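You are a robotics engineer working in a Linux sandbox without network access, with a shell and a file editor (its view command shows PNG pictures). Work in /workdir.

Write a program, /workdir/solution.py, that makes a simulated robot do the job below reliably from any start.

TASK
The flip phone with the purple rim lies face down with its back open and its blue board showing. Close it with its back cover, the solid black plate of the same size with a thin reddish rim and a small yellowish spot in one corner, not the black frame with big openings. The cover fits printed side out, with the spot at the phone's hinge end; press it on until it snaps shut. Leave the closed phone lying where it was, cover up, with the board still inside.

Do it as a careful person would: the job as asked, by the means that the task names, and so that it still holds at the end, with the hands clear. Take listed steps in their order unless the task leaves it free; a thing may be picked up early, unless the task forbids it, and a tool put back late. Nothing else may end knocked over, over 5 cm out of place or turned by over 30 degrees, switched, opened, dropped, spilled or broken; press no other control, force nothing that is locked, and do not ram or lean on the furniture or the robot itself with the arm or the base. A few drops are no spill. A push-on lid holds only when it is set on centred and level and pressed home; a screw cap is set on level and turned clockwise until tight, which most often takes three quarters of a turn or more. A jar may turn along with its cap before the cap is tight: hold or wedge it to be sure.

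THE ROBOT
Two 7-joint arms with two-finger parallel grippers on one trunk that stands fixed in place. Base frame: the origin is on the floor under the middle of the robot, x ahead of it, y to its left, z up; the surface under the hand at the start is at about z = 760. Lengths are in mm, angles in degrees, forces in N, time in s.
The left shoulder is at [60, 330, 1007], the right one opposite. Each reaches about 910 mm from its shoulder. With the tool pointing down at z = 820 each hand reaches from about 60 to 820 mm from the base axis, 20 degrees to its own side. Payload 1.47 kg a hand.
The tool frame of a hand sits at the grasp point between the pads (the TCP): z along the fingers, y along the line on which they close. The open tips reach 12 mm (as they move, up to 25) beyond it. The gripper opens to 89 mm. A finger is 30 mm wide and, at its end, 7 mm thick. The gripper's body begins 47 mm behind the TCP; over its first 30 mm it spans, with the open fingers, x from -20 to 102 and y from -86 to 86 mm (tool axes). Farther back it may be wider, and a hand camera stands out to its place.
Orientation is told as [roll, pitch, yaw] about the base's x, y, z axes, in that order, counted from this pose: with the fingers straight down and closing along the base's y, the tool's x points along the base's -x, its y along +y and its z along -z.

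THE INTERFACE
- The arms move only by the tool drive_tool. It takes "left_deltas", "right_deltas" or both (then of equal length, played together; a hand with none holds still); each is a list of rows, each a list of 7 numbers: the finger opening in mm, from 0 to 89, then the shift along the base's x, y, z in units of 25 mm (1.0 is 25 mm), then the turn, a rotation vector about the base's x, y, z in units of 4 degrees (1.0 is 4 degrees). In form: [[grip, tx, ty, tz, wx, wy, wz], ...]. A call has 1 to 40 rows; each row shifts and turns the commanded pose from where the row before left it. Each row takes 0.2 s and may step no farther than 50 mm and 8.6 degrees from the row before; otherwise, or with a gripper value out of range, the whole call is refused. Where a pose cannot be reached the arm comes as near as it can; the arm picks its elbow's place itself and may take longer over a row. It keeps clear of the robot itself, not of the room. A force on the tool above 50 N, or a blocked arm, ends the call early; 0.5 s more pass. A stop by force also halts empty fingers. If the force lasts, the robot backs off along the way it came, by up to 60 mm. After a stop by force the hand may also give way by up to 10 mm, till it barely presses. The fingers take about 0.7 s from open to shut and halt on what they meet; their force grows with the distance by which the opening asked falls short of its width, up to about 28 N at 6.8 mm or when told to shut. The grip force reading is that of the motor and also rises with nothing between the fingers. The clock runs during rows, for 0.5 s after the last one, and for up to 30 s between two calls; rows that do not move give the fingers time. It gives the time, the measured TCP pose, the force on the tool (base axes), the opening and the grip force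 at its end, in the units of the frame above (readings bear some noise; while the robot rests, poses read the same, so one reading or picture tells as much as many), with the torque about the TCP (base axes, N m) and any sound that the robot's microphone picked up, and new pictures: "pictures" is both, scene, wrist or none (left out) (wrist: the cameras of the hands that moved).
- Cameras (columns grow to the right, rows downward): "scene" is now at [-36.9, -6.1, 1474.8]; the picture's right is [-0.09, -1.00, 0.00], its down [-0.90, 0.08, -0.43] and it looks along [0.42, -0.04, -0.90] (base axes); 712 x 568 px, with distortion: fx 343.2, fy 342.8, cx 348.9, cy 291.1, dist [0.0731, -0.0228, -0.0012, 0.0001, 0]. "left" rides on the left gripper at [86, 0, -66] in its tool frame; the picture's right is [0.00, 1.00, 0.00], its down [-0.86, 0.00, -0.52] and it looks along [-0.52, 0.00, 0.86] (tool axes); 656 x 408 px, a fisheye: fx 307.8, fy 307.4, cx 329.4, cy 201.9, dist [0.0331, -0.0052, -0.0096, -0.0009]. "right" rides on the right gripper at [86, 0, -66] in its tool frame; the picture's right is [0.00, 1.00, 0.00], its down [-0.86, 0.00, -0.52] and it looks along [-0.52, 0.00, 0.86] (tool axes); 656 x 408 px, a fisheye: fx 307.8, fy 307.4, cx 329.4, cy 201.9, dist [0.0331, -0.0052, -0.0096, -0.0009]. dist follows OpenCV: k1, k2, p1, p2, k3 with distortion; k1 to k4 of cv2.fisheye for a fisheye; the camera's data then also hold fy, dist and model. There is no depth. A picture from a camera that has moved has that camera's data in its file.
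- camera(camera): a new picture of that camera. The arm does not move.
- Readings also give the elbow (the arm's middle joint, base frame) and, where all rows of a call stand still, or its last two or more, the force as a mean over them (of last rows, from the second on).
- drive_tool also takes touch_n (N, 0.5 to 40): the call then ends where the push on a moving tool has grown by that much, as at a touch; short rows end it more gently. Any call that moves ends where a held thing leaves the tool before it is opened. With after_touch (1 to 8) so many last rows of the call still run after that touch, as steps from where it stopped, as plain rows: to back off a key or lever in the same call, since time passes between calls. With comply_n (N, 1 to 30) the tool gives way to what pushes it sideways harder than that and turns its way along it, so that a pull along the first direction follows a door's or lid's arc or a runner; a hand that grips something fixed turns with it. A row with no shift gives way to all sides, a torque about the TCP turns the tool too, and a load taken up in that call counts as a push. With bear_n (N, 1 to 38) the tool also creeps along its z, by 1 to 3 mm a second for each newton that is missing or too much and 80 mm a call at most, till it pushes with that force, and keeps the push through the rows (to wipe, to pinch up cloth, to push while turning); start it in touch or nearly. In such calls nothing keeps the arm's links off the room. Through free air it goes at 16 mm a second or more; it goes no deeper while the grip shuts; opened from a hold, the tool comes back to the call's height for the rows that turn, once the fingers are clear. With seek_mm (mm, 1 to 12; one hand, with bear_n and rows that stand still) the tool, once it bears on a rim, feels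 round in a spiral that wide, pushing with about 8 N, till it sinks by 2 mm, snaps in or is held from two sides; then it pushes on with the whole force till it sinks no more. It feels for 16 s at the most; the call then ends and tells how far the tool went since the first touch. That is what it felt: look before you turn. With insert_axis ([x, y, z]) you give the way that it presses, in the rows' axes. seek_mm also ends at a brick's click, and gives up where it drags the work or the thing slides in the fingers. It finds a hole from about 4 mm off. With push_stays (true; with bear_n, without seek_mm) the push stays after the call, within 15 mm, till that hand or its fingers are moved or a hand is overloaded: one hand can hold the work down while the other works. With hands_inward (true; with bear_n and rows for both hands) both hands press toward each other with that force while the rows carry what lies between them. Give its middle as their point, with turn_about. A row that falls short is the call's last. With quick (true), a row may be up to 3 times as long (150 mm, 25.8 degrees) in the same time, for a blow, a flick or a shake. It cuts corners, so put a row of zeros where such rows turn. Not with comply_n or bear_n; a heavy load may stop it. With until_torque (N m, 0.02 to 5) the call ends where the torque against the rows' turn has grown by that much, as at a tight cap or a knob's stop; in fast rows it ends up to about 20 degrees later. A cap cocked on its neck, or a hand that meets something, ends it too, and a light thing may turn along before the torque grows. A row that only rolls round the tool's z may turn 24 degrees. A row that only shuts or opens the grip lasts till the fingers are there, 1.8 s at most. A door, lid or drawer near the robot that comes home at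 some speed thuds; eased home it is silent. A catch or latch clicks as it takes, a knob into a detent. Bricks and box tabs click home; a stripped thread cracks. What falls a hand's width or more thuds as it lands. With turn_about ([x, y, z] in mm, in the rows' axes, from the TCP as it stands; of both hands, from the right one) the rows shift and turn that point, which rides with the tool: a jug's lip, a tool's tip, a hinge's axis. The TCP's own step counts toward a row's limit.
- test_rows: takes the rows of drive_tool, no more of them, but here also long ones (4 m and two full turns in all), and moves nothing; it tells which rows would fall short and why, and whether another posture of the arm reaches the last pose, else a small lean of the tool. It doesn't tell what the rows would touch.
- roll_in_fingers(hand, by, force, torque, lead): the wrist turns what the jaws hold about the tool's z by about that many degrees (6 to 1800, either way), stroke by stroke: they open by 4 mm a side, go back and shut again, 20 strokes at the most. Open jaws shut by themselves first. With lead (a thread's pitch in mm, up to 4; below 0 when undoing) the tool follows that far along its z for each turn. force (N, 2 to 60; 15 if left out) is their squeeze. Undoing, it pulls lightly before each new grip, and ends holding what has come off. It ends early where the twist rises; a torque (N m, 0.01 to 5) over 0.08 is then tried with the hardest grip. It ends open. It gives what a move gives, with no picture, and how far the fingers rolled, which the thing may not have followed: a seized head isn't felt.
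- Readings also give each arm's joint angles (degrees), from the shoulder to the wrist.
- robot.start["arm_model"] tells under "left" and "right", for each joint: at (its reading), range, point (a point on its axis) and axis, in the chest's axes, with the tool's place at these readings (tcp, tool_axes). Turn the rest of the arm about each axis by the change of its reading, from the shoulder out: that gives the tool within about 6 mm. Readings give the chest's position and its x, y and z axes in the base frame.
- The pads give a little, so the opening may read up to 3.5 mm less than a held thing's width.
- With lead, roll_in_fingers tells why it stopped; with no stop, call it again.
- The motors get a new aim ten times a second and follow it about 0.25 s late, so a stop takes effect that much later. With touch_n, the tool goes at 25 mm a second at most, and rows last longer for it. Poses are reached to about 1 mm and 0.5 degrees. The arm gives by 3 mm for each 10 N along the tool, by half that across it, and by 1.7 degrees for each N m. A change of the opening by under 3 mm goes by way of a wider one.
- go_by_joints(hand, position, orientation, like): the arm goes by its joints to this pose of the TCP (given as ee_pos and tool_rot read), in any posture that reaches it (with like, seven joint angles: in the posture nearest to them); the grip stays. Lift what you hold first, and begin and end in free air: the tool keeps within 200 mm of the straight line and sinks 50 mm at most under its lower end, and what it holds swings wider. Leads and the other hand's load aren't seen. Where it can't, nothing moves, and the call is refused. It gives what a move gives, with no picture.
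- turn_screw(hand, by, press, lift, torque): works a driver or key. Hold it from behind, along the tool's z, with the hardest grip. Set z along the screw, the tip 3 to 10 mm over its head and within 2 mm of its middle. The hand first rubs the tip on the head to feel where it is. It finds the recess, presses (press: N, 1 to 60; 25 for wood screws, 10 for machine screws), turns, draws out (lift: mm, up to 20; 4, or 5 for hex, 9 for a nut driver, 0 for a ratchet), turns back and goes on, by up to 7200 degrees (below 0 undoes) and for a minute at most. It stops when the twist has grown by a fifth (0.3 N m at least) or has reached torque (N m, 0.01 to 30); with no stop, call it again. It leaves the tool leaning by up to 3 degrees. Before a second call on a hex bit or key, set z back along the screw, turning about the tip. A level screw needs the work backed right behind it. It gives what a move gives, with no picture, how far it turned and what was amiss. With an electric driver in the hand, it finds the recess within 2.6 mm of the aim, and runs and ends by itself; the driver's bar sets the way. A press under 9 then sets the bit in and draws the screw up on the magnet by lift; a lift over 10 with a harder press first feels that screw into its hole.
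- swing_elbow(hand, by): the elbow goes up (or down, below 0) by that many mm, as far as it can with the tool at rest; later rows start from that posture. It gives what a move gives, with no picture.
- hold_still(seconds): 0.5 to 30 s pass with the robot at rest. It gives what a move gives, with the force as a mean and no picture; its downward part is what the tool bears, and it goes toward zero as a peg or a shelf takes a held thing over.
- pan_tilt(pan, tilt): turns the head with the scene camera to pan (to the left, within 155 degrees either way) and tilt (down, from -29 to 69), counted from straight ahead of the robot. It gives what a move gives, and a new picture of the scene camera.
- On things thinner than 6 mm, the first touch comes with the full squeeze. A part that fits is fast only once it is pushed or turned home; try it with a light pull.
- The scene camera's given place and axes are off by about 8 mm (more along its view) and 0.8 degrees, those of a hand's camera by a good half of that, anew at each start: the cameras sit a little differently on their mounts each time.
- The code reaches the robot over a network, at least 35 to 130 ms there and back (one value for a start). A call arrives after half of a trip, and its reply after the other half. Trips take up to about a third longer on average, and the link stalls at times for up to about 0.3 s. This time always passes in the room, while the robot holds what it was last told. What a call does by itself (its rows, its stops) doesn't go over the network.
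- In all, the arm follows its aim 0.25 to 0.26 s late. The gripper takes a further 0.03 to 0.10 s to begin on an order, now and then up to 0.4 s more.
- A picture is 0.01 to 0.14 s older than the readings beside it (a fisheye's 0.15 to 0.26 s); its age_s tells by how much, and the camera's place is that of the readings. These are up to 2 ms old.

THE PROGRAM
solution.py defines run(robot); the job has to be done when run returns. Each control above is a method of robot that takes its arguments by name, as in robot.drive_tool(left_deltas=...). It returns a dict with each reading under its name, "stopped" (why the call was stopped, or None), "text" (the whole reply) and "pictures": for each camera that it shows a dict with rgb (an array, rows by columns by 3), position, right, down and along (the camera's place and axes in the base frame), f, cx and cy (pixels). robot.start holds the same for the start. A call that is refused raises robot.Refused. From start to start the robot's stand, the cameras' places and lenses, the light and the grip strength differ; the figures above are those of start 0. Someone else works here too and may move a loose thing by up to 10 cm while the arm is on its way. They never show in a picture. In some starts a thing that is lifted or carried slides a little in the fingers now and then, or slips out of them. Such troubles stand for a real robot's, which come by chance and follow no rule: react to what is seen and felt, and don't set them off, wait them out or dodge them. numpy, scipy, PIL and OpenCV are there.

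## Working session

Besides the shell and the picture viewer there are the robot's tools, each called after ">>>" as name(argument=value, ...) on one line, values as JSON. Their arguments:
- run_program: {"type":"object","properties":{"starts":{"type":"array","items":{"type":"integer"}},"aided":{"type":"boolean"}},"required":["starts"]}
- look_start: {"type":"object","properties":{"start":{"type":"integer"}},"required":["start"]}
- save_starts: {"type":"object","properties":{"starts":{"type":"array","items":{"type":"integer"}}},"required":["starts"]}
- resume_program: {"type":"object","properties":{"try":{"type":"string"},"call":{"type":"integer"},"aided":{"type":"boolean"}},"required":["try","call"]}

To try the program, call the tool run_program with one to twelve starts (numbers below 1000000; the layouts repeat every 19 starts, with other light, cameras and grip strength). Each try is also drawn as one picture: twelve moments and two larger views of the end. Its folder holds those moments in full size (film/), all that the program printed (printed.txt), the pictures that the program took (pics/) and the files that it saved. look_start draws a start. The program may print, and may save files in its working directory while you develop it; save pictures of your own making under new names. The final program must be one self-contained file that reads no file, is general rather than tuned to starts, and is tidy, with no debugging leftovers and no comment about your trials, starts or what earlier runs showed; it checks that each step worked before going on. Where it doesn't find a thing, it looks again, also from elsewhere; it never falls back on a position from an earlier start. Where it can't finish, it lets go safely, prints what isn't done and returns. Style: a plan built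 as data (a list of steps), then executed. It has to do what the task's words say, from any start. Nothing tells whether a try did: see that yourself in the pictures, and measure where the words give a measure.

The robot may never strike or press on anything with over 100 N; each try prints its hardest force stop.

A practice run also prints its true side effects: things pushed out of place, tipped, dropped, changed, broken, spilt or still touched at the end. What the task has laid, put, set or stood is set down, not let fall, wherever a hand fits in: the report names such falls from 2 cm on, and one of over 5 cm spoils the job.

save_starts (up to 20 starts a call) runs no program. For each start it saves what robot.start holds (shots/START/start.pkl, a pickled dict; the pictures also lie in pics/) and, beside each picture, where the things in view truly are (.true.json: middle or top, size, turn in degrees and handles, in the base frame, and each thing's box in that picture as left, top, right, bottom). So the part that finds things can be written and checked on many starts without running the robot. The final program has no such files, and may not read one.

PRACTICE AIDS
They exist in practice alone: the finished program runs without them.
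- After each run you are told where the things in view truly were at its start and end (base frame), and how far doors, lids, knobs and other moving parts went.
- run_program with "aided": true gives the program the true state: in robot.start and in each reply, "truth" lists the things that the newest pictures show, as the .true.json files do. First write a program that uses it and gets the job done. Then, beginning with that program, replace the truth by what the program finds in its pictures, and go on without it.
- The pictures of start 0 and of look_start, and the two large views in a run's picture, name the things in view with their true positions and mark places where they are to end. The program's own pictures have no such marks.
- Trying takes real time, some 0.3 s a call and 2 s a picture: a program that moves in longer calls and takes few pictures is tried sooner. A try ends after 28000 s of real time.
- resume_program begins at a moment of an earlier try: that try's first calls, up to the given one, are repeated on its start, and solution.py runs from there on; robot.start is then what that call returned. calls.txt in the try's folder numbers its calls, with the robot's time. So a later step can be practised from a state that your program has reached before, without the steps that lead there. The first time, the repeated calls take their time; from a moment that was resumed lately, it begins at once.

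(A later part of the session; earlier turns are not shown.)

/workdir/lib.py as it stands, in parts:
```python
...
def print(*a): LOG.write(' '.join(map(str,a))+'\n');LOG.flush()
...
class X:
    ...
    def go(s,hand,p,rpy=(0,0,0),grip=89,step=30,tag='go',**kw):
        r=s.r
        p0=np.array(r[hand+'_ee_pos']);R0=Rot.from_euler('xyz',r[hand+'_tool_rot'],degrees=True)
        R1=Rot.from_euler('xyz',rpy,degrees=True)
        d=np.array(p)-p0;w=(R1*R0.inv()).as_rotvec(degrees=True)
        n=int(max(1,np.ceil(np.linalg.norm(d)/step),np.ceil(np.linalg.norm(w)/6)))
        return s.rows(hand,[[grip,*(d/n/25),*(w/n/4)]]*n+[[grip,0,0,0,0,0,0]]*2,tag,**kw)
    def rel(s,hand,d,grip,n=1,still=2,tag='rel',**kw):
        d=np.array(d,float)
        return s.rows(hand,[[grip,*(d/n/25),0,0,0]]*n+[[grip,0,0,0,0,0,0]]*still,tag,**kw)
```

>>> run_program(starts=[3,4,5,6,7,9,10,11], aided=true)

```text
start 3: the program ran to its end; ended at 52 s after 28 calls; force stops 0; side effects: none; picture: runs/010_start3/film.png
truly, at the start (base frame, mm): flip phone middle [430.0, 100.0, 773.0], turned 90.0 degrees; alcohol spray trigger middle [590.0, 370.0, 940.0], turned to -0.0 degrees (shut 0.0, open 20.0); phone main board middle [430.0, 100.0, 774.0], turned 90.0 degrees; flip phone lid middle [430.0, 100.0, 763.0], turned to -0.0 degrees (shut 0.0, open 160.0); parts tray middle [585.0, 200.0, 768.0], turned 90.0 degrees; phone back cover middle [430.0, -80.0, 761.0], turned 90.0 degrees; dead battery tin middle [585.0, 318.0, 777.0], turned 90.0 degrees; alcohol spray middle [590.0, 400.0, 872.0], turned 90.0 degrees; inverter carton middle [680.0, -329.0, 796.0], turned 105.0 degrees; plastic jar middle [728.0, 12.0, 801.0], turned 86.0 degrees; folded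 bubble wrap middle [756.0, 214.0, 768.0], turned 73.0 degrees; screen guard pack middle [721.0, -272.0, 763.0], turned 100.0 degrees; glue tube middle [775.0, 123.0, 782.0], turned 58.0 degrees; navy round cell middle [757.0, -177.0, 769.0], turned 92.0 degrees; radio board middle [758.0, 99.0, 761.0], turned 98.0 degrees; loudspeaker middle [751.0, -54.0, 773.0], turned 90.0 degrees
truly, at the end (base frame, mm): flip phone middle [431.0, 101.0, 773.0], turned 90.0 degrees; phone back cover middle [431.0, 101.0, 780.0], turned 90.0 degrees; phone main board middle [430.0, 101.0, 774.0], turned 90.0 degrees; flip phone lid middle [431.0, 101.0, 763.0], turned to -0.0 degrees (shut 0.0, open 160.0); parts tray middle [585.0, 200.0, 768.0], turned 90.0 degrees; plastic jar middle [728.0, 12.0, 801.0], turned 86.0 degrees; dead battery tin middle [585.0, 318.0, 777.0], turned 90.0 degrees; radio board middle [758.0, 99.0, 761.0], turned 98.0 degrees; glue tube middle [775.0, 123.0, 782.0], turned 58.0 degrees; folded bubble wrap middle [756.0, 214.0, 768.0], turned 73.0 degrees; alcohol spray trigger middle [590.0, 370.0, 940.0], turned to -0.0 degrees (shut 0.0, open 20.0); loudspeaker middle [751.0, -54.0, 773.0], turned 90.0 degrees; alcohol spray middle [590.0, 400.0, 872.0], turned 90.0 degrees; bright round cell middle [809.0, 164.0, 785.0], turned 70.0 degrees; card reader case lid middle [808.0, 175.0, 775.0], turned 117.0 degrees; card reader middle [808.0, 175.0, 765.0], turned 117.0 degrees
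truly, parts that move: alcohol spray trigger turns from 0 (shut) to 20 (open) degrees: -0 at the start, -0 to -0 on the way, -0 at the end; flip phone lid turns from 0 (shut) to 160 (open) degrees: -0 at the start, -0 to -0 on the way, -0 at the end; battery spring pins slides from 0 (shut) to 3 (open) mm: -0 at the start, -0 to -0 on the way, -0 at the end; display spring pins slides from 0 (shut) to 1 (open) mm: -0 at the start, -0 to -0 on the way, -0 at the end

start 4: the program ran to its end; ended at 53 s after 28 calls; force stops 0; side effects: none; picture: runs/010_start4/film.png
truly, at the start (base frame, mm): flip phone middle [380.0, 50.0, 773.0], turned 90.0 degrees; alcohol spray trigger middle [540.0, 320.0, 940.0], turned to -0.0 degrees (shut 0.0, open 20.0); phone main board middle [380.0, 50.0, 774.0], turned 90.0 degrees; flip phone lid middle [380.0, 50.0, 763.0], turned to -0.0 degrees (shut 0.0, open 160.0); parts tray middle [535.0, 150.0, 768.0], turned 90.0 degrees; phone back cover middle [380.0, -130.0, 761.0], turned 90.0 degrees; dead battery tin middle [535.0, 268.0, 777.0], turned 90.0 degrees; alcohol spray middle [540.0, 350.0, 872.0], turned 90.0 degrees; plastic jar middle [678.0, -38.0, 801.0], turned 86.0 degrees; glue tube middle [725.0, 73.0, 782.0], turned 58.0 degrees; inverter carton middle [630.0, -379.0, 796.0], turned 105.0 degrees; folded bubble wrap middle [706.0, 164.0, 768.0], turned 73.0 degrees; radio board middle [708.0, 49.0, 761.0], turned 98.0 degrees; screen guard pack middle [671.0, -322.0, 763.0], turned 100.0 degrees; navy round cell middle [707.0, -227.0, 769.0], turned 92.0 degrees; bright round cell middle [759.0, 114.0, 785.0], turned 70.0 degrees
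truly, at the end (base frame, mm): flip phone middle [380.0, 50.0, 773.0], turned 90.0 degrees; phone back cover middle [380.0, 50.0, 780.0], turned 90.0 degrees; phone main board middle [380.0, 50.0, 774.0], turned 90.0 degrees; flip phone lid middle [380.0, 50.0, 763.0], turned to -0.0 degrees (shut 0.0, open 160.0); parts tray middle [535.0, 150.0, 768.0], turned 90.0 degrees; plastic jar middle [678.0, -38.0, 801.0], turned 86.0 degrees; dead battery tin middle [535.0, 268.0, 777.0], turned 90.0 degrees; alcohol spray trigger middle [540.0, 320.0, 940.0], turned to -0.0 degrees (shut 0.0, open 20.0); radio board middle [708.0, 49.0, 761.0], turned 98.0 degrees; glue tube middle [725.0, 73.0, 782.0], turned 58.0 degrees; folded bubble wrap middle [706.0, 164.0, 768.0], turned 73.0 degrees; loudspeaker middle [701.0, -104.0, 773.0], turned 90.0 degrees; alcohol spray middle [540.0, 350.0, 872.0], turned 90.0 degrees; bright round cell middle [759.0, 114.0, 785.0], turned 70.0 degrees; card reader case lid middle [758.0, 125.0, 775.0], turned 117.0 degrees; card reader middle [758.0, 125.0, 765.0], turned 117.0 degrees
truly, parts that move: alcohol spray trigger turns from 0 (shut) to 20 (open) degrees: -0 at the start, -0 to -0 on the way, -0 at the end; flip phone lid turns from 0 (shut) to 160 (open) degrees: -0 at the start, -0 to -0 on the way, -0 at the end; battery spring pins slides from 0 (shut) to 3 (open) mm: -0 at the start, -0 to -0 on the way, -0 at the end; display spring pins slides from 0 (shut) to 1 (open) mm: -0 at the start, -0 to -0 on the way, -0 at the end

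start 5: the program ran to its end; ended at 53 s after 28 calls; force stops 0; side effects: none; picture: runs/010_start5/film.png
truly, at the start (base frame, mm): flip phone middle [380.0, 100.0, 773.0], turned 90.0 degrees; alcohol spray trigger middle [540.0, 370.0, 940.0], turned to -0.0 degrees (shut 0.0, open 20.0); navy round cell middle [707.0, -177.0, 769.0], turned 92.0 degrees; inverter carton middle [630.0, -329.0, 796.0], turned 105.0 degrees; screen guard pack middle [671.0, -272.0, 763.0], turned 100.0 degrees; parts tray middle [535.0, 200.0, 768.0], turned 90.0 degrees; tissue wisp middle [732.0, -153.0, 771.0]; alcohol spray middle [540.0, 400.0, 872.0], turned 90.0 degrees; tissue shred middle [744.0, -207.0, 771.0]; dead battery tin middle [535.0, 318.0, 777.0], turned 90.0 degrees; keypad phone middle [752.0, -201.0, 765.0], turned -6.0 degrees; small display frame middle [719.0, -110.0, 761.0], turned 102.0 degrees; earphone cable offcut middle [746.0, -283.0, 764.0]; flux tin lid middle [802.0, -164.0, 782.0], turned 90.0 degrees; card reader board middle [750.0, -110.0, 761.0], turned 86.0 degrees; wide cable plug middle [751.0, -294.0, 764.0], turned 78.0 degrees
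truly, at the end (base frame, mm): flip phone middle [380.0, 99.0, 773.0], turned 90.0 degrees; phone main board middle [380.0, 99.0, 774.0], turned 90.0 degrees; battery spring pins middle [370.0, 92.0, 775.0], slid to -0.0 (shut 0.0, open 3.0); flip phone lid middle [380.0, 99.0, 763.0], turned to -0.0 degrees (shut 0.0, open 160.0); display spring pins middle [338.0, 100.0, 771.0], slid to -0.0 (shut 0.0, open 1.0); parts tray middle [535.0, 200.0, 768.0], turned 90.0 degrees; phone back cover middle [384.0, -56.0, 761.0], turned 93.0 degrees; plastic jar middle [678.0, 12.0, 801.0], turned 86.0 degrees; dead battery tin middle [535.0, 318.0, 777.0], turned 90.0 degrees; alcohol spray trigger middle [540.0, 370.0, 940.0], turned to -0.0 degrees (shut 0.0, open 20.0); radio board middle [708.0, 99.0, 761.0], turned 98.0 degrees; glue tube middle [725.0, 123.0, 782.0], turned 58.0 degrees; folded bubble wrap middle [706.0, 214.0, 768.0], turned 73.0 degrees; loudspeaker middle [701.0, -54.0, 773.0], turned 90.0 degrees; alcohol spray middle [540.0, 400.0, 872.0], turned 90.0 degrees; bright round cell middle [759.0, 164.0, 785.0], turned 70.0 degrees
truly, parts that move: alcohol spray trigger turns from 0 (shut) to 20 (open) degrees: -0 at the start, -0 to -0 on the way, -0 at the end; fine tweezers leg turns from 0 (shut) to 3 (open) degrees: -0 at the start, -0 to -0 on the way, -0 at the end; battery spring pins slides from 0 (shut) to 3 (open) mm: -0 at the start, -0 to -0 on the way, -0 at the end; flip phone lid turns from 0 (shut) to 160 (open) degrees: -0 at the start, -0 to -0 on the way, -0 at the end; display spring pins slides from 0 (shut) to 1 (open) mm: -0 at the start, -0.3 to -0 on the way, -0 at the end

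start 6: the program ran to its end; ended at 49 s after 28 calls; force stops 0; side effects: none; picture: runs/010_start6/film.png
truly, at the start (base frame, mm): flip phone middle [430.0, 100.0, 773.0], turned 90.0 degrees; phone main board middle [430.0, 100.0, 774.0], turned 90.0 degrees; flip phone lid middle [430.0, 100.0, 763.0], turned to -0.0 degrees (shut 0.0, open 160.0); phone back cover middle [430.0, -80.0, 761.0], turned 90.0 degrees; parts tray middle [585.0, 200.0, 768.0], turned 90.0 degrees; inverter carton middle [680.0, -329.0, 796.0], turned 105.0 degrees; alcohol spray middle [590.0, 400.0, 872.0], turned 90.0 degrees; dead battery tin middle [585.0, 318.0, 777.0], turned 90.0 degrees; screen guard pack middle [721.0, -272.0, 763.0], turned 100.0 degrees; navy round cell middle [757.0, -177.0, 769.0], turned 92.0 degrees; tissue wisp middle [782.0, -153.0, 771.0]; wall charger middle [670.0, -536.0, 853.0], turned 0.0 degrees; tissue shred middle [794.0, -207.0, 771.0]; small display frame middle [769.0, -110.0, 761.0], turned 102.0 degrees; plastic jar middle [728.0, 12.0, 801.0], turned 86.0 degrees; loudspeaker middle [751.0, -54.0, 773.0], turned 90.0 degrees
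truly, at the end (base frame, mm): flip phone middle [430.0, 100.0, 773.0], turned 90.0 degrees; phone back cover middle [462.0, 57.0, 772.0], turned 90.0 degrees; battery spring pins middle [420.0, 92.0, 775.0], slid to -0.0 (shut 0.0, open 3.0); phone main board middle [430.0, 100.0, 774.0], turned 90.0 degrees; flip phone lid middle [430.0, 100.0, 763.0], turned to -0.0 degrees (shut 0.0, open 160.0); display spring pins middle [388.0, 100.0, 771.0], slid to -0.0 (shut 0.0, open 1.0); parts tray middle [585.0, 200.0, 768.0], turned 90.0 degrees; plastic jar middle [728.0, 12.0, 801.0], turned 86.0 degrees; dead battery tin middle [585.0, 318.0, 777.0], turned 90.0 degrees; alcohol spray trigger middle [590.0, 370.0, 940.0], turned to -0.0 degrees (shut 0.0, open 20.0); radio board middle [758.0, 99.0, 761.0], turned 98.0 degrees; glue tube middle [775.0, 123.0, 782.0], turned 58.0 degrees; loudspeaker middle [751.0, -54.0, 773.0], turned 90.0 degrees; folded bubble wrap middle [756.0, 214.0, 768.0], turned 73.0 degrees; alcohol spray middle [590.0, 400.0, 872.0], turned 90.0 degrees; small display frame middle [769.0, -110.0, 761.0], turned 102.0 degrees
truly, parts that move: flip phone lid turns from 0 (shut) to 160 (open) degrees: -0 at the start, -0 to -0 on the way, -0 at the end; alcohol spray trigger turns from 0 (shut) to 20 (open) degrees: -0 at the start, -0 to -0 on the way, -0 at the end; battery spring pins slides from 0 (shut) to 3 (open) mm: -0 at the start, -0 to -0 on the way, -0 at the end; display spring pins slides from 0 (shut) to 1 (open) mm: -0 at the start, -0 to -0 on the way, -0 at the end

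start 7: the program ran to its end; ended at 52 s after 28 calls; force stops 0; side effects: none; picture: runs/010_start7/film.png
truly, at the start (base frame, mm): flip phone middle [380.0, 50.0, 773.0], turned 90.0 degrees; alcohol spray trigger middle [540.0, 320.0, 940.0], turned to -0.0 degrees (shut 0.0, open 20.0); parts tray middle [535.0, 150.0, 768.0], turned 90.0 degrees; phone main board middle [380.0, 50.0, 774.0], turned 90.0 degrees; battery spring pins middle [370.0, 42.0, 775.0], slid to -0.0 (shut 0.0, open 3.0); flip phone lid middle [380.0, 50.0, 763.0], turned to -0.0 degrees (shut 0.0, open 160.0); display spring pins middle [338.0, 50.0, 771.0], slid to -0.0 (shut 0.0, open 1.0); dead battery tin middle [535.0, 268.0, 777.0], turned 90.0 degrees; alcohol spray middle [540.0, 350.0, 872.0], turned 90.0 degrees; phone back cover middle [380.0, -130.0, 761.0], turned 90.0 degrees; inverter carton middle [630.0, -379.0, 796.0], turned 105.0 degrees; screen guard pack middle [671.0, -322.0, 763.0], turned 100.0 degrees; folded bubble wrap middle [706.0, 164.0, 768.0], turned 73.0 degrees; navy round cell middle [707.0, -227.0, 769.0], turned 92.0 degrees; plastic jar middle [678.0, -38.0, 801.0], turned 86.0 degrees; glue tube middle [725.0, 73.0, 782.0], turned 58.0 degrees
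truly, at the end (base frame, mm): flip phone middle [379.0, 49.0, 773.0], turned 90.0 degrees; phone back cover middle [379.0, 49.0, 780.0], turned 89.0 degrees; phone main board middle [379.0, 49.0, 774.0], turned 90.0 degrees; flip phone lid middle [379.0, 49.0, 763.0], turned to -0.0 degrees (shut 0.0, open 160.0); parts tray middle [535.0, 150.0, 768.0], turned 90.0 degrees; plastic jar middle [678.0, -38.0, 801.0], turned 86.0 degrees; dead battery tin middle [535.0, 268.0, 777.0], turned 90.0 degrees; alcohol spray trigger middle [540.0, 320.0, 940.0], turned to -0.0 degrees (shut 0.0, open 20.0); radio board middle [708.0, 49.0, 761.0], turned 98.0 degrees; glue tube middle [725.0, 73.0, 782.0], turned 58.0 degrees; folded bubble wrap middle [706.0, 164.0, 768.0], turned 73.0 degrees; loudspeaker middle [701.0, -104.0, 773.0], turned 90.0 degrees; alcohol spray middle [540.0, 350.0, 872.0], turned 90.0 degrees; bright round cell middle [759.0, 114.0, 785.0], turned 70.0 degrees; card reader middle [758.0, 125.0, 765.0], turned 117.0 degrees; card reader case middle [758.0, 125.0, 767.0], turned 117.0 degrees
truly, parts that move: alcohol spray trigger turns from 0 (shut) to 20 (open) degrees: -0 at the start, -0 to -0 on the way, -0 at the end; battery spring pins slides from 0 (shut) to 3 (open) mm: -0 at the start, -0 to -0 on the way, -0 at the end; flip phone lid turns from 0 (shut) to 160 (open) degrees: -0 at the start, -0 to -0 on the way, -0 at the end; display spring pins slides from 0 (shut) to 1 (open) mm: -0 at the start, -0 to -0 on the way, -0 at the end

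start 9: the program ran to its end; ended at 51 s after 28 calls; force stops 0; side effects: none; picture: runs/010_start9/film.png
truly, at the start (base frame, mm): flip phone middle [430.0, 100.0, 773.0], turned 90.0 degrees; alcohol spray trigger middle [590.0, 370.0, 940.0], turned to -0.0 degrees (shut 0.0, open 20.0); phone main board middle [430.0, 100.0, 774.0], turned 90.0 degrees; flip phone lid middle [430.0, 100.0, 763.0], turned to -0.0 degrees (shut 0.0, open 160.0); phone back cover middle [430.0, -80.0, 761.0], turned 90.0 degrees; parts tray middle [585.0, 200.0, 768.0], turned 90.0 degrees; alcohol spray middle [590.0, 400.0, 872.0], turned 90.0 degrees; dead battery tin middle [585.0, 318.0, 777.0], turned 90.0 degrees; inverter carton middle [680.0, -329.0, 796.0], turned 105.0 degrees; plastic jar middle [728.0, 12.0, 801.0], turned 86.0 degrees; screen guard pack middle [721.0, -272.0, 763.0], turned 100.0 degrees; navy round cell middle [757.0, -177.0, 769.0], turned 92.0 degrees; folded bubble wrap middle [756.0, 214.0, 768.0], turned 73.0 degrees; loudspeaker middle [751.0, -54.0, 773.0], turned 90.0 degrees; glue tube middle [775.0, 123.0, 782.0], turned 58.0 degrees; small display frame middle [769.0, -110.0, 761.0], turned 102.0 degrees
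truly, at the end (base frame, mm): flip phone middle [429.0, 102.0, 773.0], turned 90.0 degrees; phone back cover middle [429.0, 102.0, 780.0], turned 90.0 degrees; phone main board middle [429.0, 102.0, 774.0], turned 90.0 degrees; flip phone lid middle [429.0, 102.0, 763.0], turned to -0.0 degrees (shut 0.0, open 160.0); parts tray middle [585.0, 200.0, 768.0], turned 90.0 degrees; plastic jar middle [728.0, 12.0, 801.0], turned 86.0 degrees; dead battery tin middle [585.0, 318.0, 777.0], turned 90.0 degrees; radio board middle [758.0, 99.0, 761.0], turned 98.0 degrees; glue tube middle [775.0, 123.0, 782.0], turned 58.0 degrees; folded bubble wrap middle [756.0, 214.0, 768.0], turned 73.0 degrees; alcohol spray trigger middle [590.0, 370.0, 940.0], turned to -0.0 degrees (shut 0.0, open 20.0); alcohol spray middle [590.0, 400.0, 872.0], turned 90.0 degrees; bright round cell middle [809.0, 164.0, 785.0], turned 70.0 degrees; card reader middle [808.0, 175.0, 765.0], turned 117.0 degrees; card reader case middle [808.0, 175.0, 767.0], turned 117.0 degrees; clear box lid middle [822.0, 114.0, 768.0], turned 117.0 degrees
truly, parts that move: alcohol spray trigger turns from 0 (shut) to 20 (open) degrees: -0 at the start, -0 to -0 on the way, -0 at the end; flip phone lid turns from 0 (shut) to 160 (open) degrees: -0 at the start, -0 to 0.2 on the way, -0 at the end; battery spring pins slides from 0 (shut) to 3 (open) mm: -0 at the start, -0 to -0 on the way, -0 at the end; display spring pins slides from 0 (shut) to 1 (open) mm: -0 at the start, -0 to -0 on the way, -0 at the end

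start 10: the program ran to its end; ended at 55 s after 28 calls; force stops 0; side effects: none; picture: runs/010_start10/film.png
truly, at the start (base frame, mm): flip phone middle [380.0, 50.0, 773.0], turned 90.0 degrees; alcohol spray trigger middle [540.0, 320.0, 940.0], turned to -0.0 degrees (shut 0.0, open 20.0); phone main board middle [380.0, 50.0, 774.0], turned 90.0 degrees; parts tray middle [535.0, 150.0, 768.0], turned 90.0 degrees; flip phone lid middle [380.0, 50.0, 763.0], turned to -0.0 degrees (shut 0.0, open 160.0); dead battery tin middle [535.0, 268.0, 777.0], turned 90.0 degrees; alcohol spray middle [540.0, 350.0, 872.0], turned 90.0 degrees; phone back cover middle [380.0, -130.0, 761.0], turned 90.0 degrees; plastic jar middle [678.0, -38.0, 801.0], turned 86.0 degrees; folded bubble wrap middle [706.0, 164.0, 768.0], turned 73.0 degrees; glue tube middle [725.0, 73.0, 782.0], turned 58.0 degrees; inverter carton middle [630.0, -379.0, 796.0], turned 105.0 degrees; radio board middle [708.0, 49.0, 761.0], turned 98.0 degrees; bright round cell middle [759.0, 114.0, 785.0], turned 70.0 degrees; card reader case lid middle [758.0, 125.0, 775.0], turned 117.0 degrees; card reader middle [758.0, 125.0, 765.0], turned 117.0 degrees
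truly, at the end (base frame, mm): flip phone middle [381.0, 52.0, 773.0], turned 90.0 degrees; phone main board middle [381.0, 52.0, 774.0], turned 90.0 degrees; battery spring pins middle [371.0, 44.0, 775.0], slid to -0.0 (shut 0.0, open 3.0); flip phone lid middle [381.0, 52.0, 763.0], turned to -0.0 degrees (shut 0.0, open 160.0); display spring pins middle [339.0, 52.0, 771.0], slid to -0.0 (shut 0.0, open 1.0); parts tray middle [535.0, 150.0, 768.0], turned 90.0 degrees; phone back cover middle [387.0, -90.0, 761.0], turned 92.0 degrees; plastic jar middle [678.0, -38.0, 801.0], turned 86.0 degrees; dead battery tin middle [535.0, 268.0, 777.0], turned 90.0 degrees; alcohol spray trigger middle [540.0, 320.0, 940.0], turned to -0.0 degrees (shut 0.0, open 20.0); radio board middle [708.0, 49.0, 761.0], turned 98.0 degrees; glue tube middle [725.0, 73.0, 782.0], turned 58.0 degrees; folded bubble wrap middle [706.0, 164.0, 768.0], turned 73.0 degrees; loudspeaker middle [701.0, -104.0, 773.0], turned 90.0 degrees; alcohol spray middle [540.0, 350.0, 872.0], turned 90.0 degrees; bright round cell middle [759.0, 114.0, 785.0], turned 70.0 degrees
truly, parts that move: alcohol spray trigger turns from 0 (shut) to 20 (open) degrees: -0 at the start, -0 to -0 on the way, -0 at the end; flip phone lid turns from 0 (shut) to 160 (open) degrees: -0 at the start, -0 to -0 on the way, -0 at the end; battery spring pins slides from 0 (shut) to 3 (open) mm: -0 at the start, -0 to -0 on the way, -0 at the end; display spring pins slides from 0 (shut) to 1 (open) mm: -0 at the start, -0.3 to -0 on the way, -0 at the end

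start 11: the program ran to its end; ended at 51 s after 28 calls; force stops 0; side effects: none; picture: runs/010_start11/film.png
truly, at the start (base frame, mm): flip phone middle [380.0, 100.0, 773.0], turned 90.0 degrees; alcohol spray trigger middle [540.0, 370.0, 940.0], turned to -0.0 degrees (shut 0.0, open 20.0); phone back cover middle [380.0, -80.0, 761.0], turned 90.0 degrees; inverter carton middle [630.0, -329.0, 796.0], turned 105.0 degrees; phone main board middle [380.0, 100.0, 774.0], turned 90.0 degrees; battery spring pins middle [370.0, 92.0, 775.0], slid to -0.0 (shut 0.0, open 3.0); flip phone lid middle [380.0, 100.0, 763.0], turned to -0.0 degrees (shut 0.0, open 160.0); display spring pins middle [338.0, 100.0, 771.0], slid to -0.0 (shut 0.0, open 1.0); parts tray middle [535.0, 200.0, 768.0], turned 90.0 degrees; screen guard pack middle [671.0, -272.0, 763.0], turned 100.0 degrees; alcohol spray middle [540.0, 400.0, 872.0], turned 90.0 degrees; dead battery tin middle [535.0, 318.0, 777.0], turned 90.0 degrees; navy round cell middle [707.0, -177.0, 769.0], turned 92.0 degrees; tissue wisp middle [732.0, -153.0, 771.0]; plastic jar middle [678.0, 12.0, 801.0], turned 86.0 degrees; small display frame middle [719.0, -110.0, 761.0], turned 102.0 degrees
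truly, at the end (base frame, mm): flip phone middle [380.0, 100.0, 773.0], turned 90.0 degrees; phone back cover middle [380.0, 97.0, 780.0], turned 90.0 degrees; phone main board middle [380.0, 100.0, 774.0], turned 90.0 degrees; flip phone lid middle [380.0, 100.0, 763.0], turned to -0.0 degrees (shut 0.0, open 160.0); parts tray middle [535.0, 200.0, 768.0], turned 90.0 degrees; alcohol spray trigger middle [540.0, 370.0, 940.0], turned to -0.0 degrees (shut 0.0, open 20.0); dead battery tin middle [535.0, 318.0, 777.0], turned 90.0 degrees; plastic jar middle [678.0, 12.0, 801.0], turned 86.0 degrees; radio board middle [708.0, 99.0, 761.0], turned 98.0 degrees; alcohol spray middle [540.0, 400.0, 872.0], turned 90.0 degrees; glue tube middle [725.0, 123.0, 782.0], turned 58.0 degrees; folded bubble wrap middle [706.0, 214.0, 768.0], turned 73.0 degrees; loudspeaker middle [701.0, -54.0, 773.0], turned 90.0 degrees; bright round cell middle [759.0, 164.0, 785.0], turned 70.0 degrees; card reader middle [758.0, 175.0, 765.0], turned 117.0 degrees; card reader case middle [758.0, 175.0, 767.0], turned 117.0 degrees
truly, parts that move: alcohol spray trigger turns from 0 (shut) to 20 (open) degrees: -0 at the start, -0 to -0 on the way, -0 at the end; battery spring pins slides from 0 (shut) to 3 (open) mm: -0 at the start, -0 to -0 on the way, -0 at the end; flip phone lid turns from 0 (shut) to 160 (open) degrees: -0 at the start, -0 to -0 on the way, -0 at the end; display spring pins slides from 0 (shut) to 1 (open) mm: -0 at the start, -0 to -0 on the way, -0 at the end
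```

```bash
cd /workdir; cat > dsum.py <<'E'
import pickle,glob,sys
for d in sorted(glob.glob('runs/%s_*'%sys.argv[1])):
    D=pickle.load(open(d+'/data.pkl','rb'));last=None;out=[]
    for v in D:
        t=v['truth'];c=t['phone back cover'];p=t['flip phone']
        cur=(c['centre'],c['yaw'],c['tilt'],p['centre'],p['yaw'])
        if cur!=last: out.append('%s c%s %d %d p%s %d'%(v['tag'],[int(a) for a in cur[0]],cur[1],cur[2],[int(a) for a in cur[3]],cur[4]))
        last=cur
    L=open(d+'/log.txt').read()
    print(d,'snap' in L,' | '.join(out))
E
python3 dsum.py 010
```

```text
runs/010_start10 False survey c[380, -130, 761] 90 0 p[380, 50, 773] 90 | held c[379, -130, 769] 90 0 p[380, 50, 773] 90 | peek c[387, -90, 761] 92 0 p[380, 50, 773] 90 | done c[387, -90, 761] 92 0 p[381, 52, 773] 90
runs/010_start11 False survey c[380, -80, 761] 90 0 p[380, 100, 773] 90 | held c[380, -82, 771] 90 0 p[380, 100, 773] 90 | peek c[427, 87, 790] 90 0 p[380, 100, 773] 90 | hover c[380, 96, 786] 90 0 p[380, 100, 773] 90 | done c[380, 97, 780] 90 0 p[380, 100, 773] 90
runs/010_start3 True survey c[430, -80, 761] 90 0 p[430, 100, 773] 90 | held c[429, -80, 769] 90 1 p[430, 100, 773] 90 | peek c[480, 99, 789] 90 1 p[430, 100, 773] 90 | hover c[430, 100, 785] 90 1 p[430, 100, 773] 90 | done c[431, 101, 780] 90 0 p[431, 101, 773] 90
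runs/010_start4 True survey c[380, -130, 761] 90 0 p[380, 50, 773] 90 | held c[380, -131, 770] 90 0 p[380, 50, 773] 90 | peek c[430, 49, 791] 90 0 p[380, 50, 773] 90 | hover c[380, 50, 786] 90 0 p[380, 50, 773] 90 | done c[380, 50, 780] 90 0 p[380, 50, 773] 90
runs/010_start5 False survey c[380, -80, 761] 90 0 p[380, 100, 773] 90 | held c[379, -80, 770] 90 0 p[380, 100, 773] 90 | peek c[384, -56, 761] 93 0 p[380, 100, 773] 90 | done c[384, -56, 761] 93 0 p[380, 99, 773] 90
runs/010_start6 False survey c[430, -80, 761] 90 0 p[430, 100, 773] 90 | held c[430, -80, 770] 90 0 p[430, 100, 773] 90 | peek c[470, 63, 789] 90 0 p[430, 100, 773] 90 | hover c[464, 69, 788] 89 0 p[430, 100, 773] 90 | done c[462, 57, 772] 90 25 p[430, 100, 773] 90
runs/010_start7 True survey c[380, -130, 761] 90 0 p[380, 50, 773] 90 | held c[379, -131, 770] 90 0 p[380, 50, 773] 90 | peek c[431, 49, 790] 90 0 p[380, 50, 773] 90 | hover c[379, 49, 785] 89 0 p[380, 50, 773] 90 | done c[379, 49, 780] 89 0 p[379, 49, 773] 90
runs/010_start9 True survey c[430, -80, 761] 90 0 p[430, 100, 773] 90 | held c[430, -80, 770] 90 0 p[430, 100, 773] 90 | peek c[479, 99, 790] 90 0 p[430, 100, 773] 90 | hover c[430, 100, 786] 90 1 p[430, 100, 773] 90 | done c[429, 102, 780] 90 0 p[429, 102, 773] 90
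```

```bash
cd /workdir; for s in 5 10 6 11; do echo == $s; grep -E '^(close|lift|carry|hover|push)' runs/010_start$s/log.txt | sed 's/T \[[^]]*\]//' | cut -c1-260; done; python3 - <<'E'
import pickle
from PIL import Image
W=Image.new('RGB',(3*656,3*408))
D=pickle.load(open('runs/010_start4/data.pkl','rb'))
for i,v in enumerate([d for d in D if d['tag']!='coverA']): W.paste(Image.fromarray(v['pic']['rgb']),((i%3)*656,(i//3)*408))
W.save('pics/m.png')
E
```

```text
== 5
close t 29.6 [375.9, -79.7, 787.0] [-0.2, 24.8, 0.0] F [-0.4, 0.6, 2.8] [0.02, 0.77, 2.23]  w 51.9 8.2 stop  []
lift t 31.5 [375.2, -80.4, 795.9] [-0.3, 24.9, -0.1] F [0.1, -0.4, -0.6] [-0.14, -0.08, -0.14]  w 51.4 8.4 stop  []
lift t 33.3 [375.6, -80.2, 815.5] [-0.3, 24.9, -0.1] F [0.1, 0.1, 0.3] [0.09, -0.08, 0.09]  w 51.4 7.9 stop  []
carry t 34.6 [383.5, -51.2, 814.2] [-0.2, 24.9, 0.0] F [-1.4, 0.3, 0.2] None  w 48.0 0.1 stop stopped in row 4 ( []
carry t 38.9 [374.9, 99.7, 811.7] [-0.3, 24.9, -0.1] F [-0.6, 1.0, 0.0] [-0.21, 0.1, 0.28]  w 48.0 0.1 stop  []
hover t 40.2 [376.5, 99.9, 811.6] [0.4, 25.2, 0.2] F [-0.4, 0.4, 0.3] [0.07, 0.01, -0.19]  w 48.0 0.1 stop  []
push t 46.8 [377.3, 101.5, 805.6] [0.1, 25.2, 0.0] F [-0.9, -1.1, 7.3] [-0.91, -1.99, 6.74]  w 48.4 1.5 stop  []
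== 10
close t 30.0 [375.1, -130.4, 786.9] [0.0, 25.0, 0.1] F [1.5, 0.7, 2.1] [0.79, 0.41, 2.18]  w 51.8 8.9 stop  []
lift t 31.9 [374.3, -130.1, 794.9] [-0.1, 25.1, 0.1] F [-1.0, -0.1, -0.2] [-0.31, -0.06, -0.02]  w 51.8 8.3 stop  []
lift t 33.7 [376.2, -129.4, 815.5] [-0.1, 25.1, 0.1] F [0.1, 0.3, 0.1] [0.09, -0.01, 0.09]  w 51.8 8.5 stop  []
carry t 35.3 [386.6, -85.3, 815.4] [0.0, 25.1, 0.3] F [-0.9, 1.1, 0.6] None  w 47.6 0.1 stop stopped in row 5 ( []
carry t 39.4 [376.0, 49.7, 810.8] [-0.1, 25.1, 0.1] F [-0.5, 0.8, 0.0] [-0.32, 0.1, -0.05]  w 47.6 0.2 stop  []
hover t 40.6 [374.2, 48.8, 812.3] [-0.1, 25.1, 0.1] F [0.6, -0.3, 0.3] [0.18, -0.01, -0.05]  w 47.6 0.0 stop  []
push t 47.6 [374.3, 50.2, 805.4] [0.2, 25.0, 0.2] F [-0.1, -1.6, 7.0] [-0.16, -1.89, 6.42]  w 49.3 2.4 stop  []
== 6
close t 26.8 [426.3, -79.8, 786.9] [0.0, 25.0, 0.2] F [-0.6, 0.2, 3.1] [-0.23, -0.23, 2.42]  w 52.1 12.1 stop  []
lift t 28.5 [425.7, -80.2, 796.4] [0.0, 25.0, 0.2] F [-0.5, 0.6, -0.5] [0.14, 0.1, 0.18]  w 52.1 11.9 stop  []
lift t 30.3 [426.0, -80.2, 815.9] [0.0, 25.0, 0.2] F [0.7, -0.4, -0.1] [0.45, 0.12, 0.26]  w 52.1 12.3 stop  []
carry t 33.2 [466.5, 63.1, 815.1] [0.0, 25.1, 0.0] F [0.1, -0.1, 0.2] None  w 52.1 12.3 stop  ['right hand out of reach, approached as far as the arm can: row 11 (row 11: joint 1 at its end (1 is at the shoulder); short by 10.0 mm and 0.0 degrees']
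carry t 34.9 [464.5, 65.3, 815.3] [0.1, 25.0, 0.0] F [0.4, -0.3, 0.2] None  w 52.1 12.0 stop  ['right hand out of reach, approached as far as the arm can: row 1 (row 1: joint 1 at its end (1 is at the shoulder); short by 11.0 mm and 0.0 degrees)']
hover t 35.6 [459.7, 69.2, 814.3] [0.1, 25.0, -0.4] F [-0.1, -0.8, -0.3] None  w 52.1 12.2 stop  ['right hand out of reach, approached as far as the arm can: row 1 (row 1: joint 1 at its end (1 is at the shoulder); short by 7.0 mm and 0.0 degrees)']
push t 43.2 [460.0, 69.5, 805.6] [0.3, 25.0, -0.3] F [-1.3, -1.8, 5.7] [-0.87, -1.26, 7.22]  w 52.1 12.0 stop  []
== 11
close t 27.5 [374.3, -82.3, 787.0] [0.0, 24.9, 0.0] F [0.4, -0.5, 2.5] [-0.37, -0.45, 2.51]  w 51.7 10.5 stop  []
lift t 29.3 [373.5, -82.2, 796.6] [0.0, 24.9, 0.0] F [-0.8, 0.6, 1.2] [-0.23, 0.08, -0.45]  w 51.7 10.4 stop  []
lift t 31.2 [373.7, -80.6, 816.0] [0.0, 24.9, 0.0] F [-0.1, -0.5, 0.5] [0.14, -0.07, 0.19]  w 51.7 10.6 stop  []
carry t 34.4 [421.0, 86.9, 816.4] [0.0, 24.9, 0.0] F [-0.2, 0.9, -0.1] None  w 51.7 10.5 stop  ['right hand out of reach, approached as far as the arm can: row 13 (row 13: joint 1 at its end (1 is at the shoulder); short by 8.0 mm and 0.0 degrees)']
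carry t 37.2 [377.3, 100.4, 811.2] [0.0, 25.4, 0.0] F [-0.1, -0.6, -0.2] [-0.18, 0.24, -0.26]  w 51.7 10.3 stop  []
hover t 38.4 [374.3, 96.5, 812.0] [-0.1, 24.9, 0.0] F [0.1, -0.1, -0.9] [-0.12, 0.12, -0.05]  w 51.7 10.5 stop  []
push t 45.1 [373.9, 97.5, 805.7] [0.1, 24.7, 0.1] F [1.7, -0.5, 6.9] [1.41, -0.23, 7.31]  w 51.7 10.8 stop  []
```

View /workdir/pics/m.png

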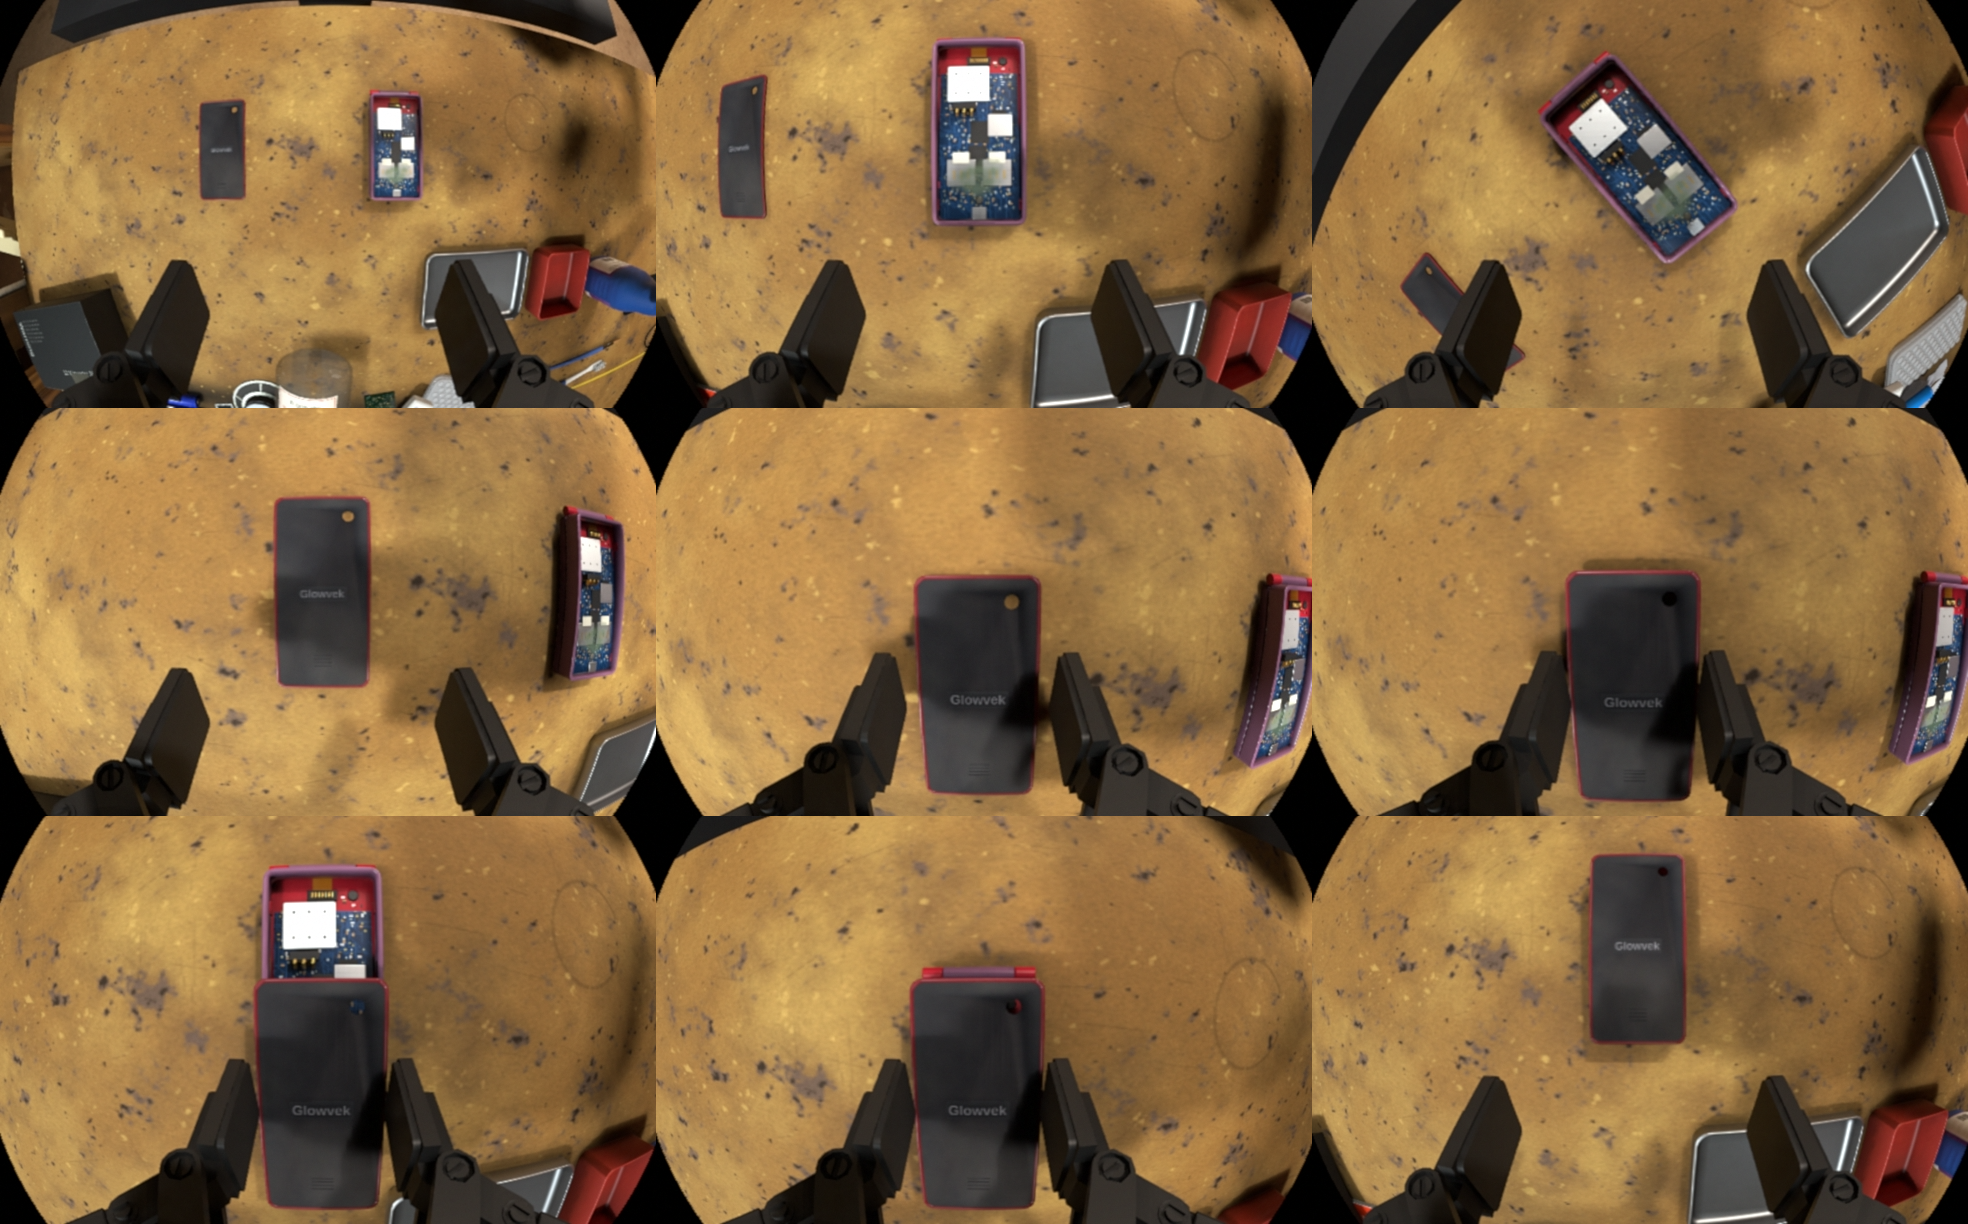

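```bash
cd /workdir; python3 - <<'E'
import pickle
for s in range(19):
    d=pickle.load(open(f'shots/{s}/start.pkl','rb'))
    print(s,[round(a) for a in d['right_joint angles']],[round(a) for a in d['right_elbow']],'| L',[round(a) for a in d['left_joint angles']],[round(a) for a in d['left_elbow']])
E
grep -h -A0 "stopped in row" runs/010_start5/log.txt | head -2 >/dev/null
cat > exp.py <<'E'
def run(robot):
    x=X(robot);R='right';T={}
    def upd(r):
        for t in r.get('truth',[]): T[t['name']]=t
        return np.array(T['phone back cover']['centre'])
    l=robot.start['left_ee_pos']
    x.go('left',[l[0],l[1],1100]);x.go('left',[330,380,1100])
    x.go(R,[400,-100,950],(0,25,0),pictures='wrist');c=upd(x.r)
    for i,(th,g) in enumerate([(25,48),(25,48),(25,44),(25,0),(35,48),(35,44),(35,0),(18,48),(18,44),(25,50)]):
        t=np.radians(th);sg=1 if c[1]<-110 else -1
        h=22*np.cos(t)+15*np.sin(t); dx=22*np.sin(t)-15*np.cos(t)
        yaw=T['phone back cover']['yaw']-90
        x.go(R,[c[0]+dx,c[1],760+h+20],(0,th,yaw),grip=58)
        x.go(R,[c[0]+dx,c[1],760+h+5],(0,th,yaw),grip=58)
        x.rel(R,[0,0,-15],58,n=15,still=0,touch_n=2)
        r=x.rel(R,[0,0,0],g,n=1,still=4);out=[(r['right_width'],r['right_finger_force'])]
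        for d,n in (([0,0,30],6),([0,sg*60,0],4),([0,sg*60,0],4),([0,-sg*120,0],8),([0,0,-27],6)):
            r=x.rel(R,d,g,n=n);out.append((r['right_width'],r['right_finger_force']))
            if r['stopped']: out.append((r['time'],r['right_ee_pos'],r['stopped'][:200]));break
        r=x.rel(R,[0,0,0],g,pictures='wrist');c=upd(r)
        print('TRY',th,g,out,c,T['phone back cover']['yaw'],T['phone back cover']['tilt'],r['right_ee_pos'])
        x.rel(R,[0,0,0],58);r=x.rel(R,[0,0,20],58,pictures='wrist');c=upd(r)
E
cat lib.py exp.py > solution.py
```

```text
0 [53, -10, -24, 122, -4, 67, -150] [76, -347, 1304] | L [94, -26, -69, 118, -26, 73, -145] [118, 438, 1279]
1 [80, -31, -48, 124, -23, 78, -139] [79, -455, 1276] | L [30, -3, 1, 120, 0, 63, -150] [93, 312, 1302]
2 [86, -23, -51, 116, -18, 80, -140] [96, -417, 1291] | L [10, 3, 9, 112, 0, 65, -161] [120, 309, 1298]
3 [86, -23, -51, 116, -18, 79, -140] [91, -420, 1289] | L [38, -18, -15, 127, -5, 71, -154] [34, 368, 1301]
4 [80, -30, -50, 126, -23, 76, -139] [80, -453, 1278] | L [26, -4, 5, 114, 0, 70, -149] [87, 310, 1304]
5 [-23, 30, 48, 84, -23, 75, -153] [239, -362, 1242] | L [92, -28, -69, 121, -27, 72, -145] [114, 447, 1275]
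6 [96, -39, -66, 122, -36, 78, -136] [120, -492, 1247] | L [38, -21, -16, 129, -6, 72, -156] [22, 377, 1299]
7 [80, -39, -57, 128, -33, 78, -143] [78, -498, 1252] | L [40, -12, -14, 124, -3, 68, -153] [60, 346, 1305]
8 [84, -19, -52, 124, -16, 69, -142] [96, -399, 1295] | L [111, -49, -82, 100, -48, 89, -146] [187, 514, 1206]
9 [87, -19, -52, 112, -15, 80, -141] [98, -397, 1294] | L [38, -20, -16, 125, -6, 75, -155] [25, 378, 1302]
10 [74, -42, -42, 125, -26, 89, -139] [49, -499, 1250] | L [41, -9, -12, 115, -2, 74, -151] [72, 336, 1303]
11 [94, -30, -66, 124, -28, 71, -139] [117, -454, 1275] | L [39, -18, -15, 124, -5, 73, -154] [34, 368, 1302]
12 [62, -22, -23, 120, -9, 81, -138] [48, -399, 1298] | L [80, -15, -64, 122, -15, 65, -157] [96, 392, 1296]
13 [-104, -27, 86, 101, 27, 82, 157] [144, -218, 1268] | L [11, -2, 5, 114, 0, 67, -164] [101, 316, 1304]
14 [82, -29, -48, 118, -21, 82, -139] [84, -444, 1280] | L [38, -21, -16, 127, -6, 73, -155] [20, 381, 1297]
15 [76, -38, -44, 123, -25, 86, -139] [60, -482, 1261] | L [40, -12, -13, 124, -3, 68, -152] [58, 345, 1305]
16 [94, -34, -64, 121, -31, 78, -138] [117, -469, 1262] | L [39, -16, -15, 125, -4, 71, -154] [41, 362, 1300]
17 [82, -28, -48, 118, -21, 83, -139] [87, -442, 1280] | L [37, -25, -16, 125, -7, 79, -157] [7, 388, 1293]
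18 [83, -23, -50, 120, -18, 76, -140] [89, -418, 1289] | L [39, -18, -15, 120, -5, 78, -154] [32, 368, 1299]
```

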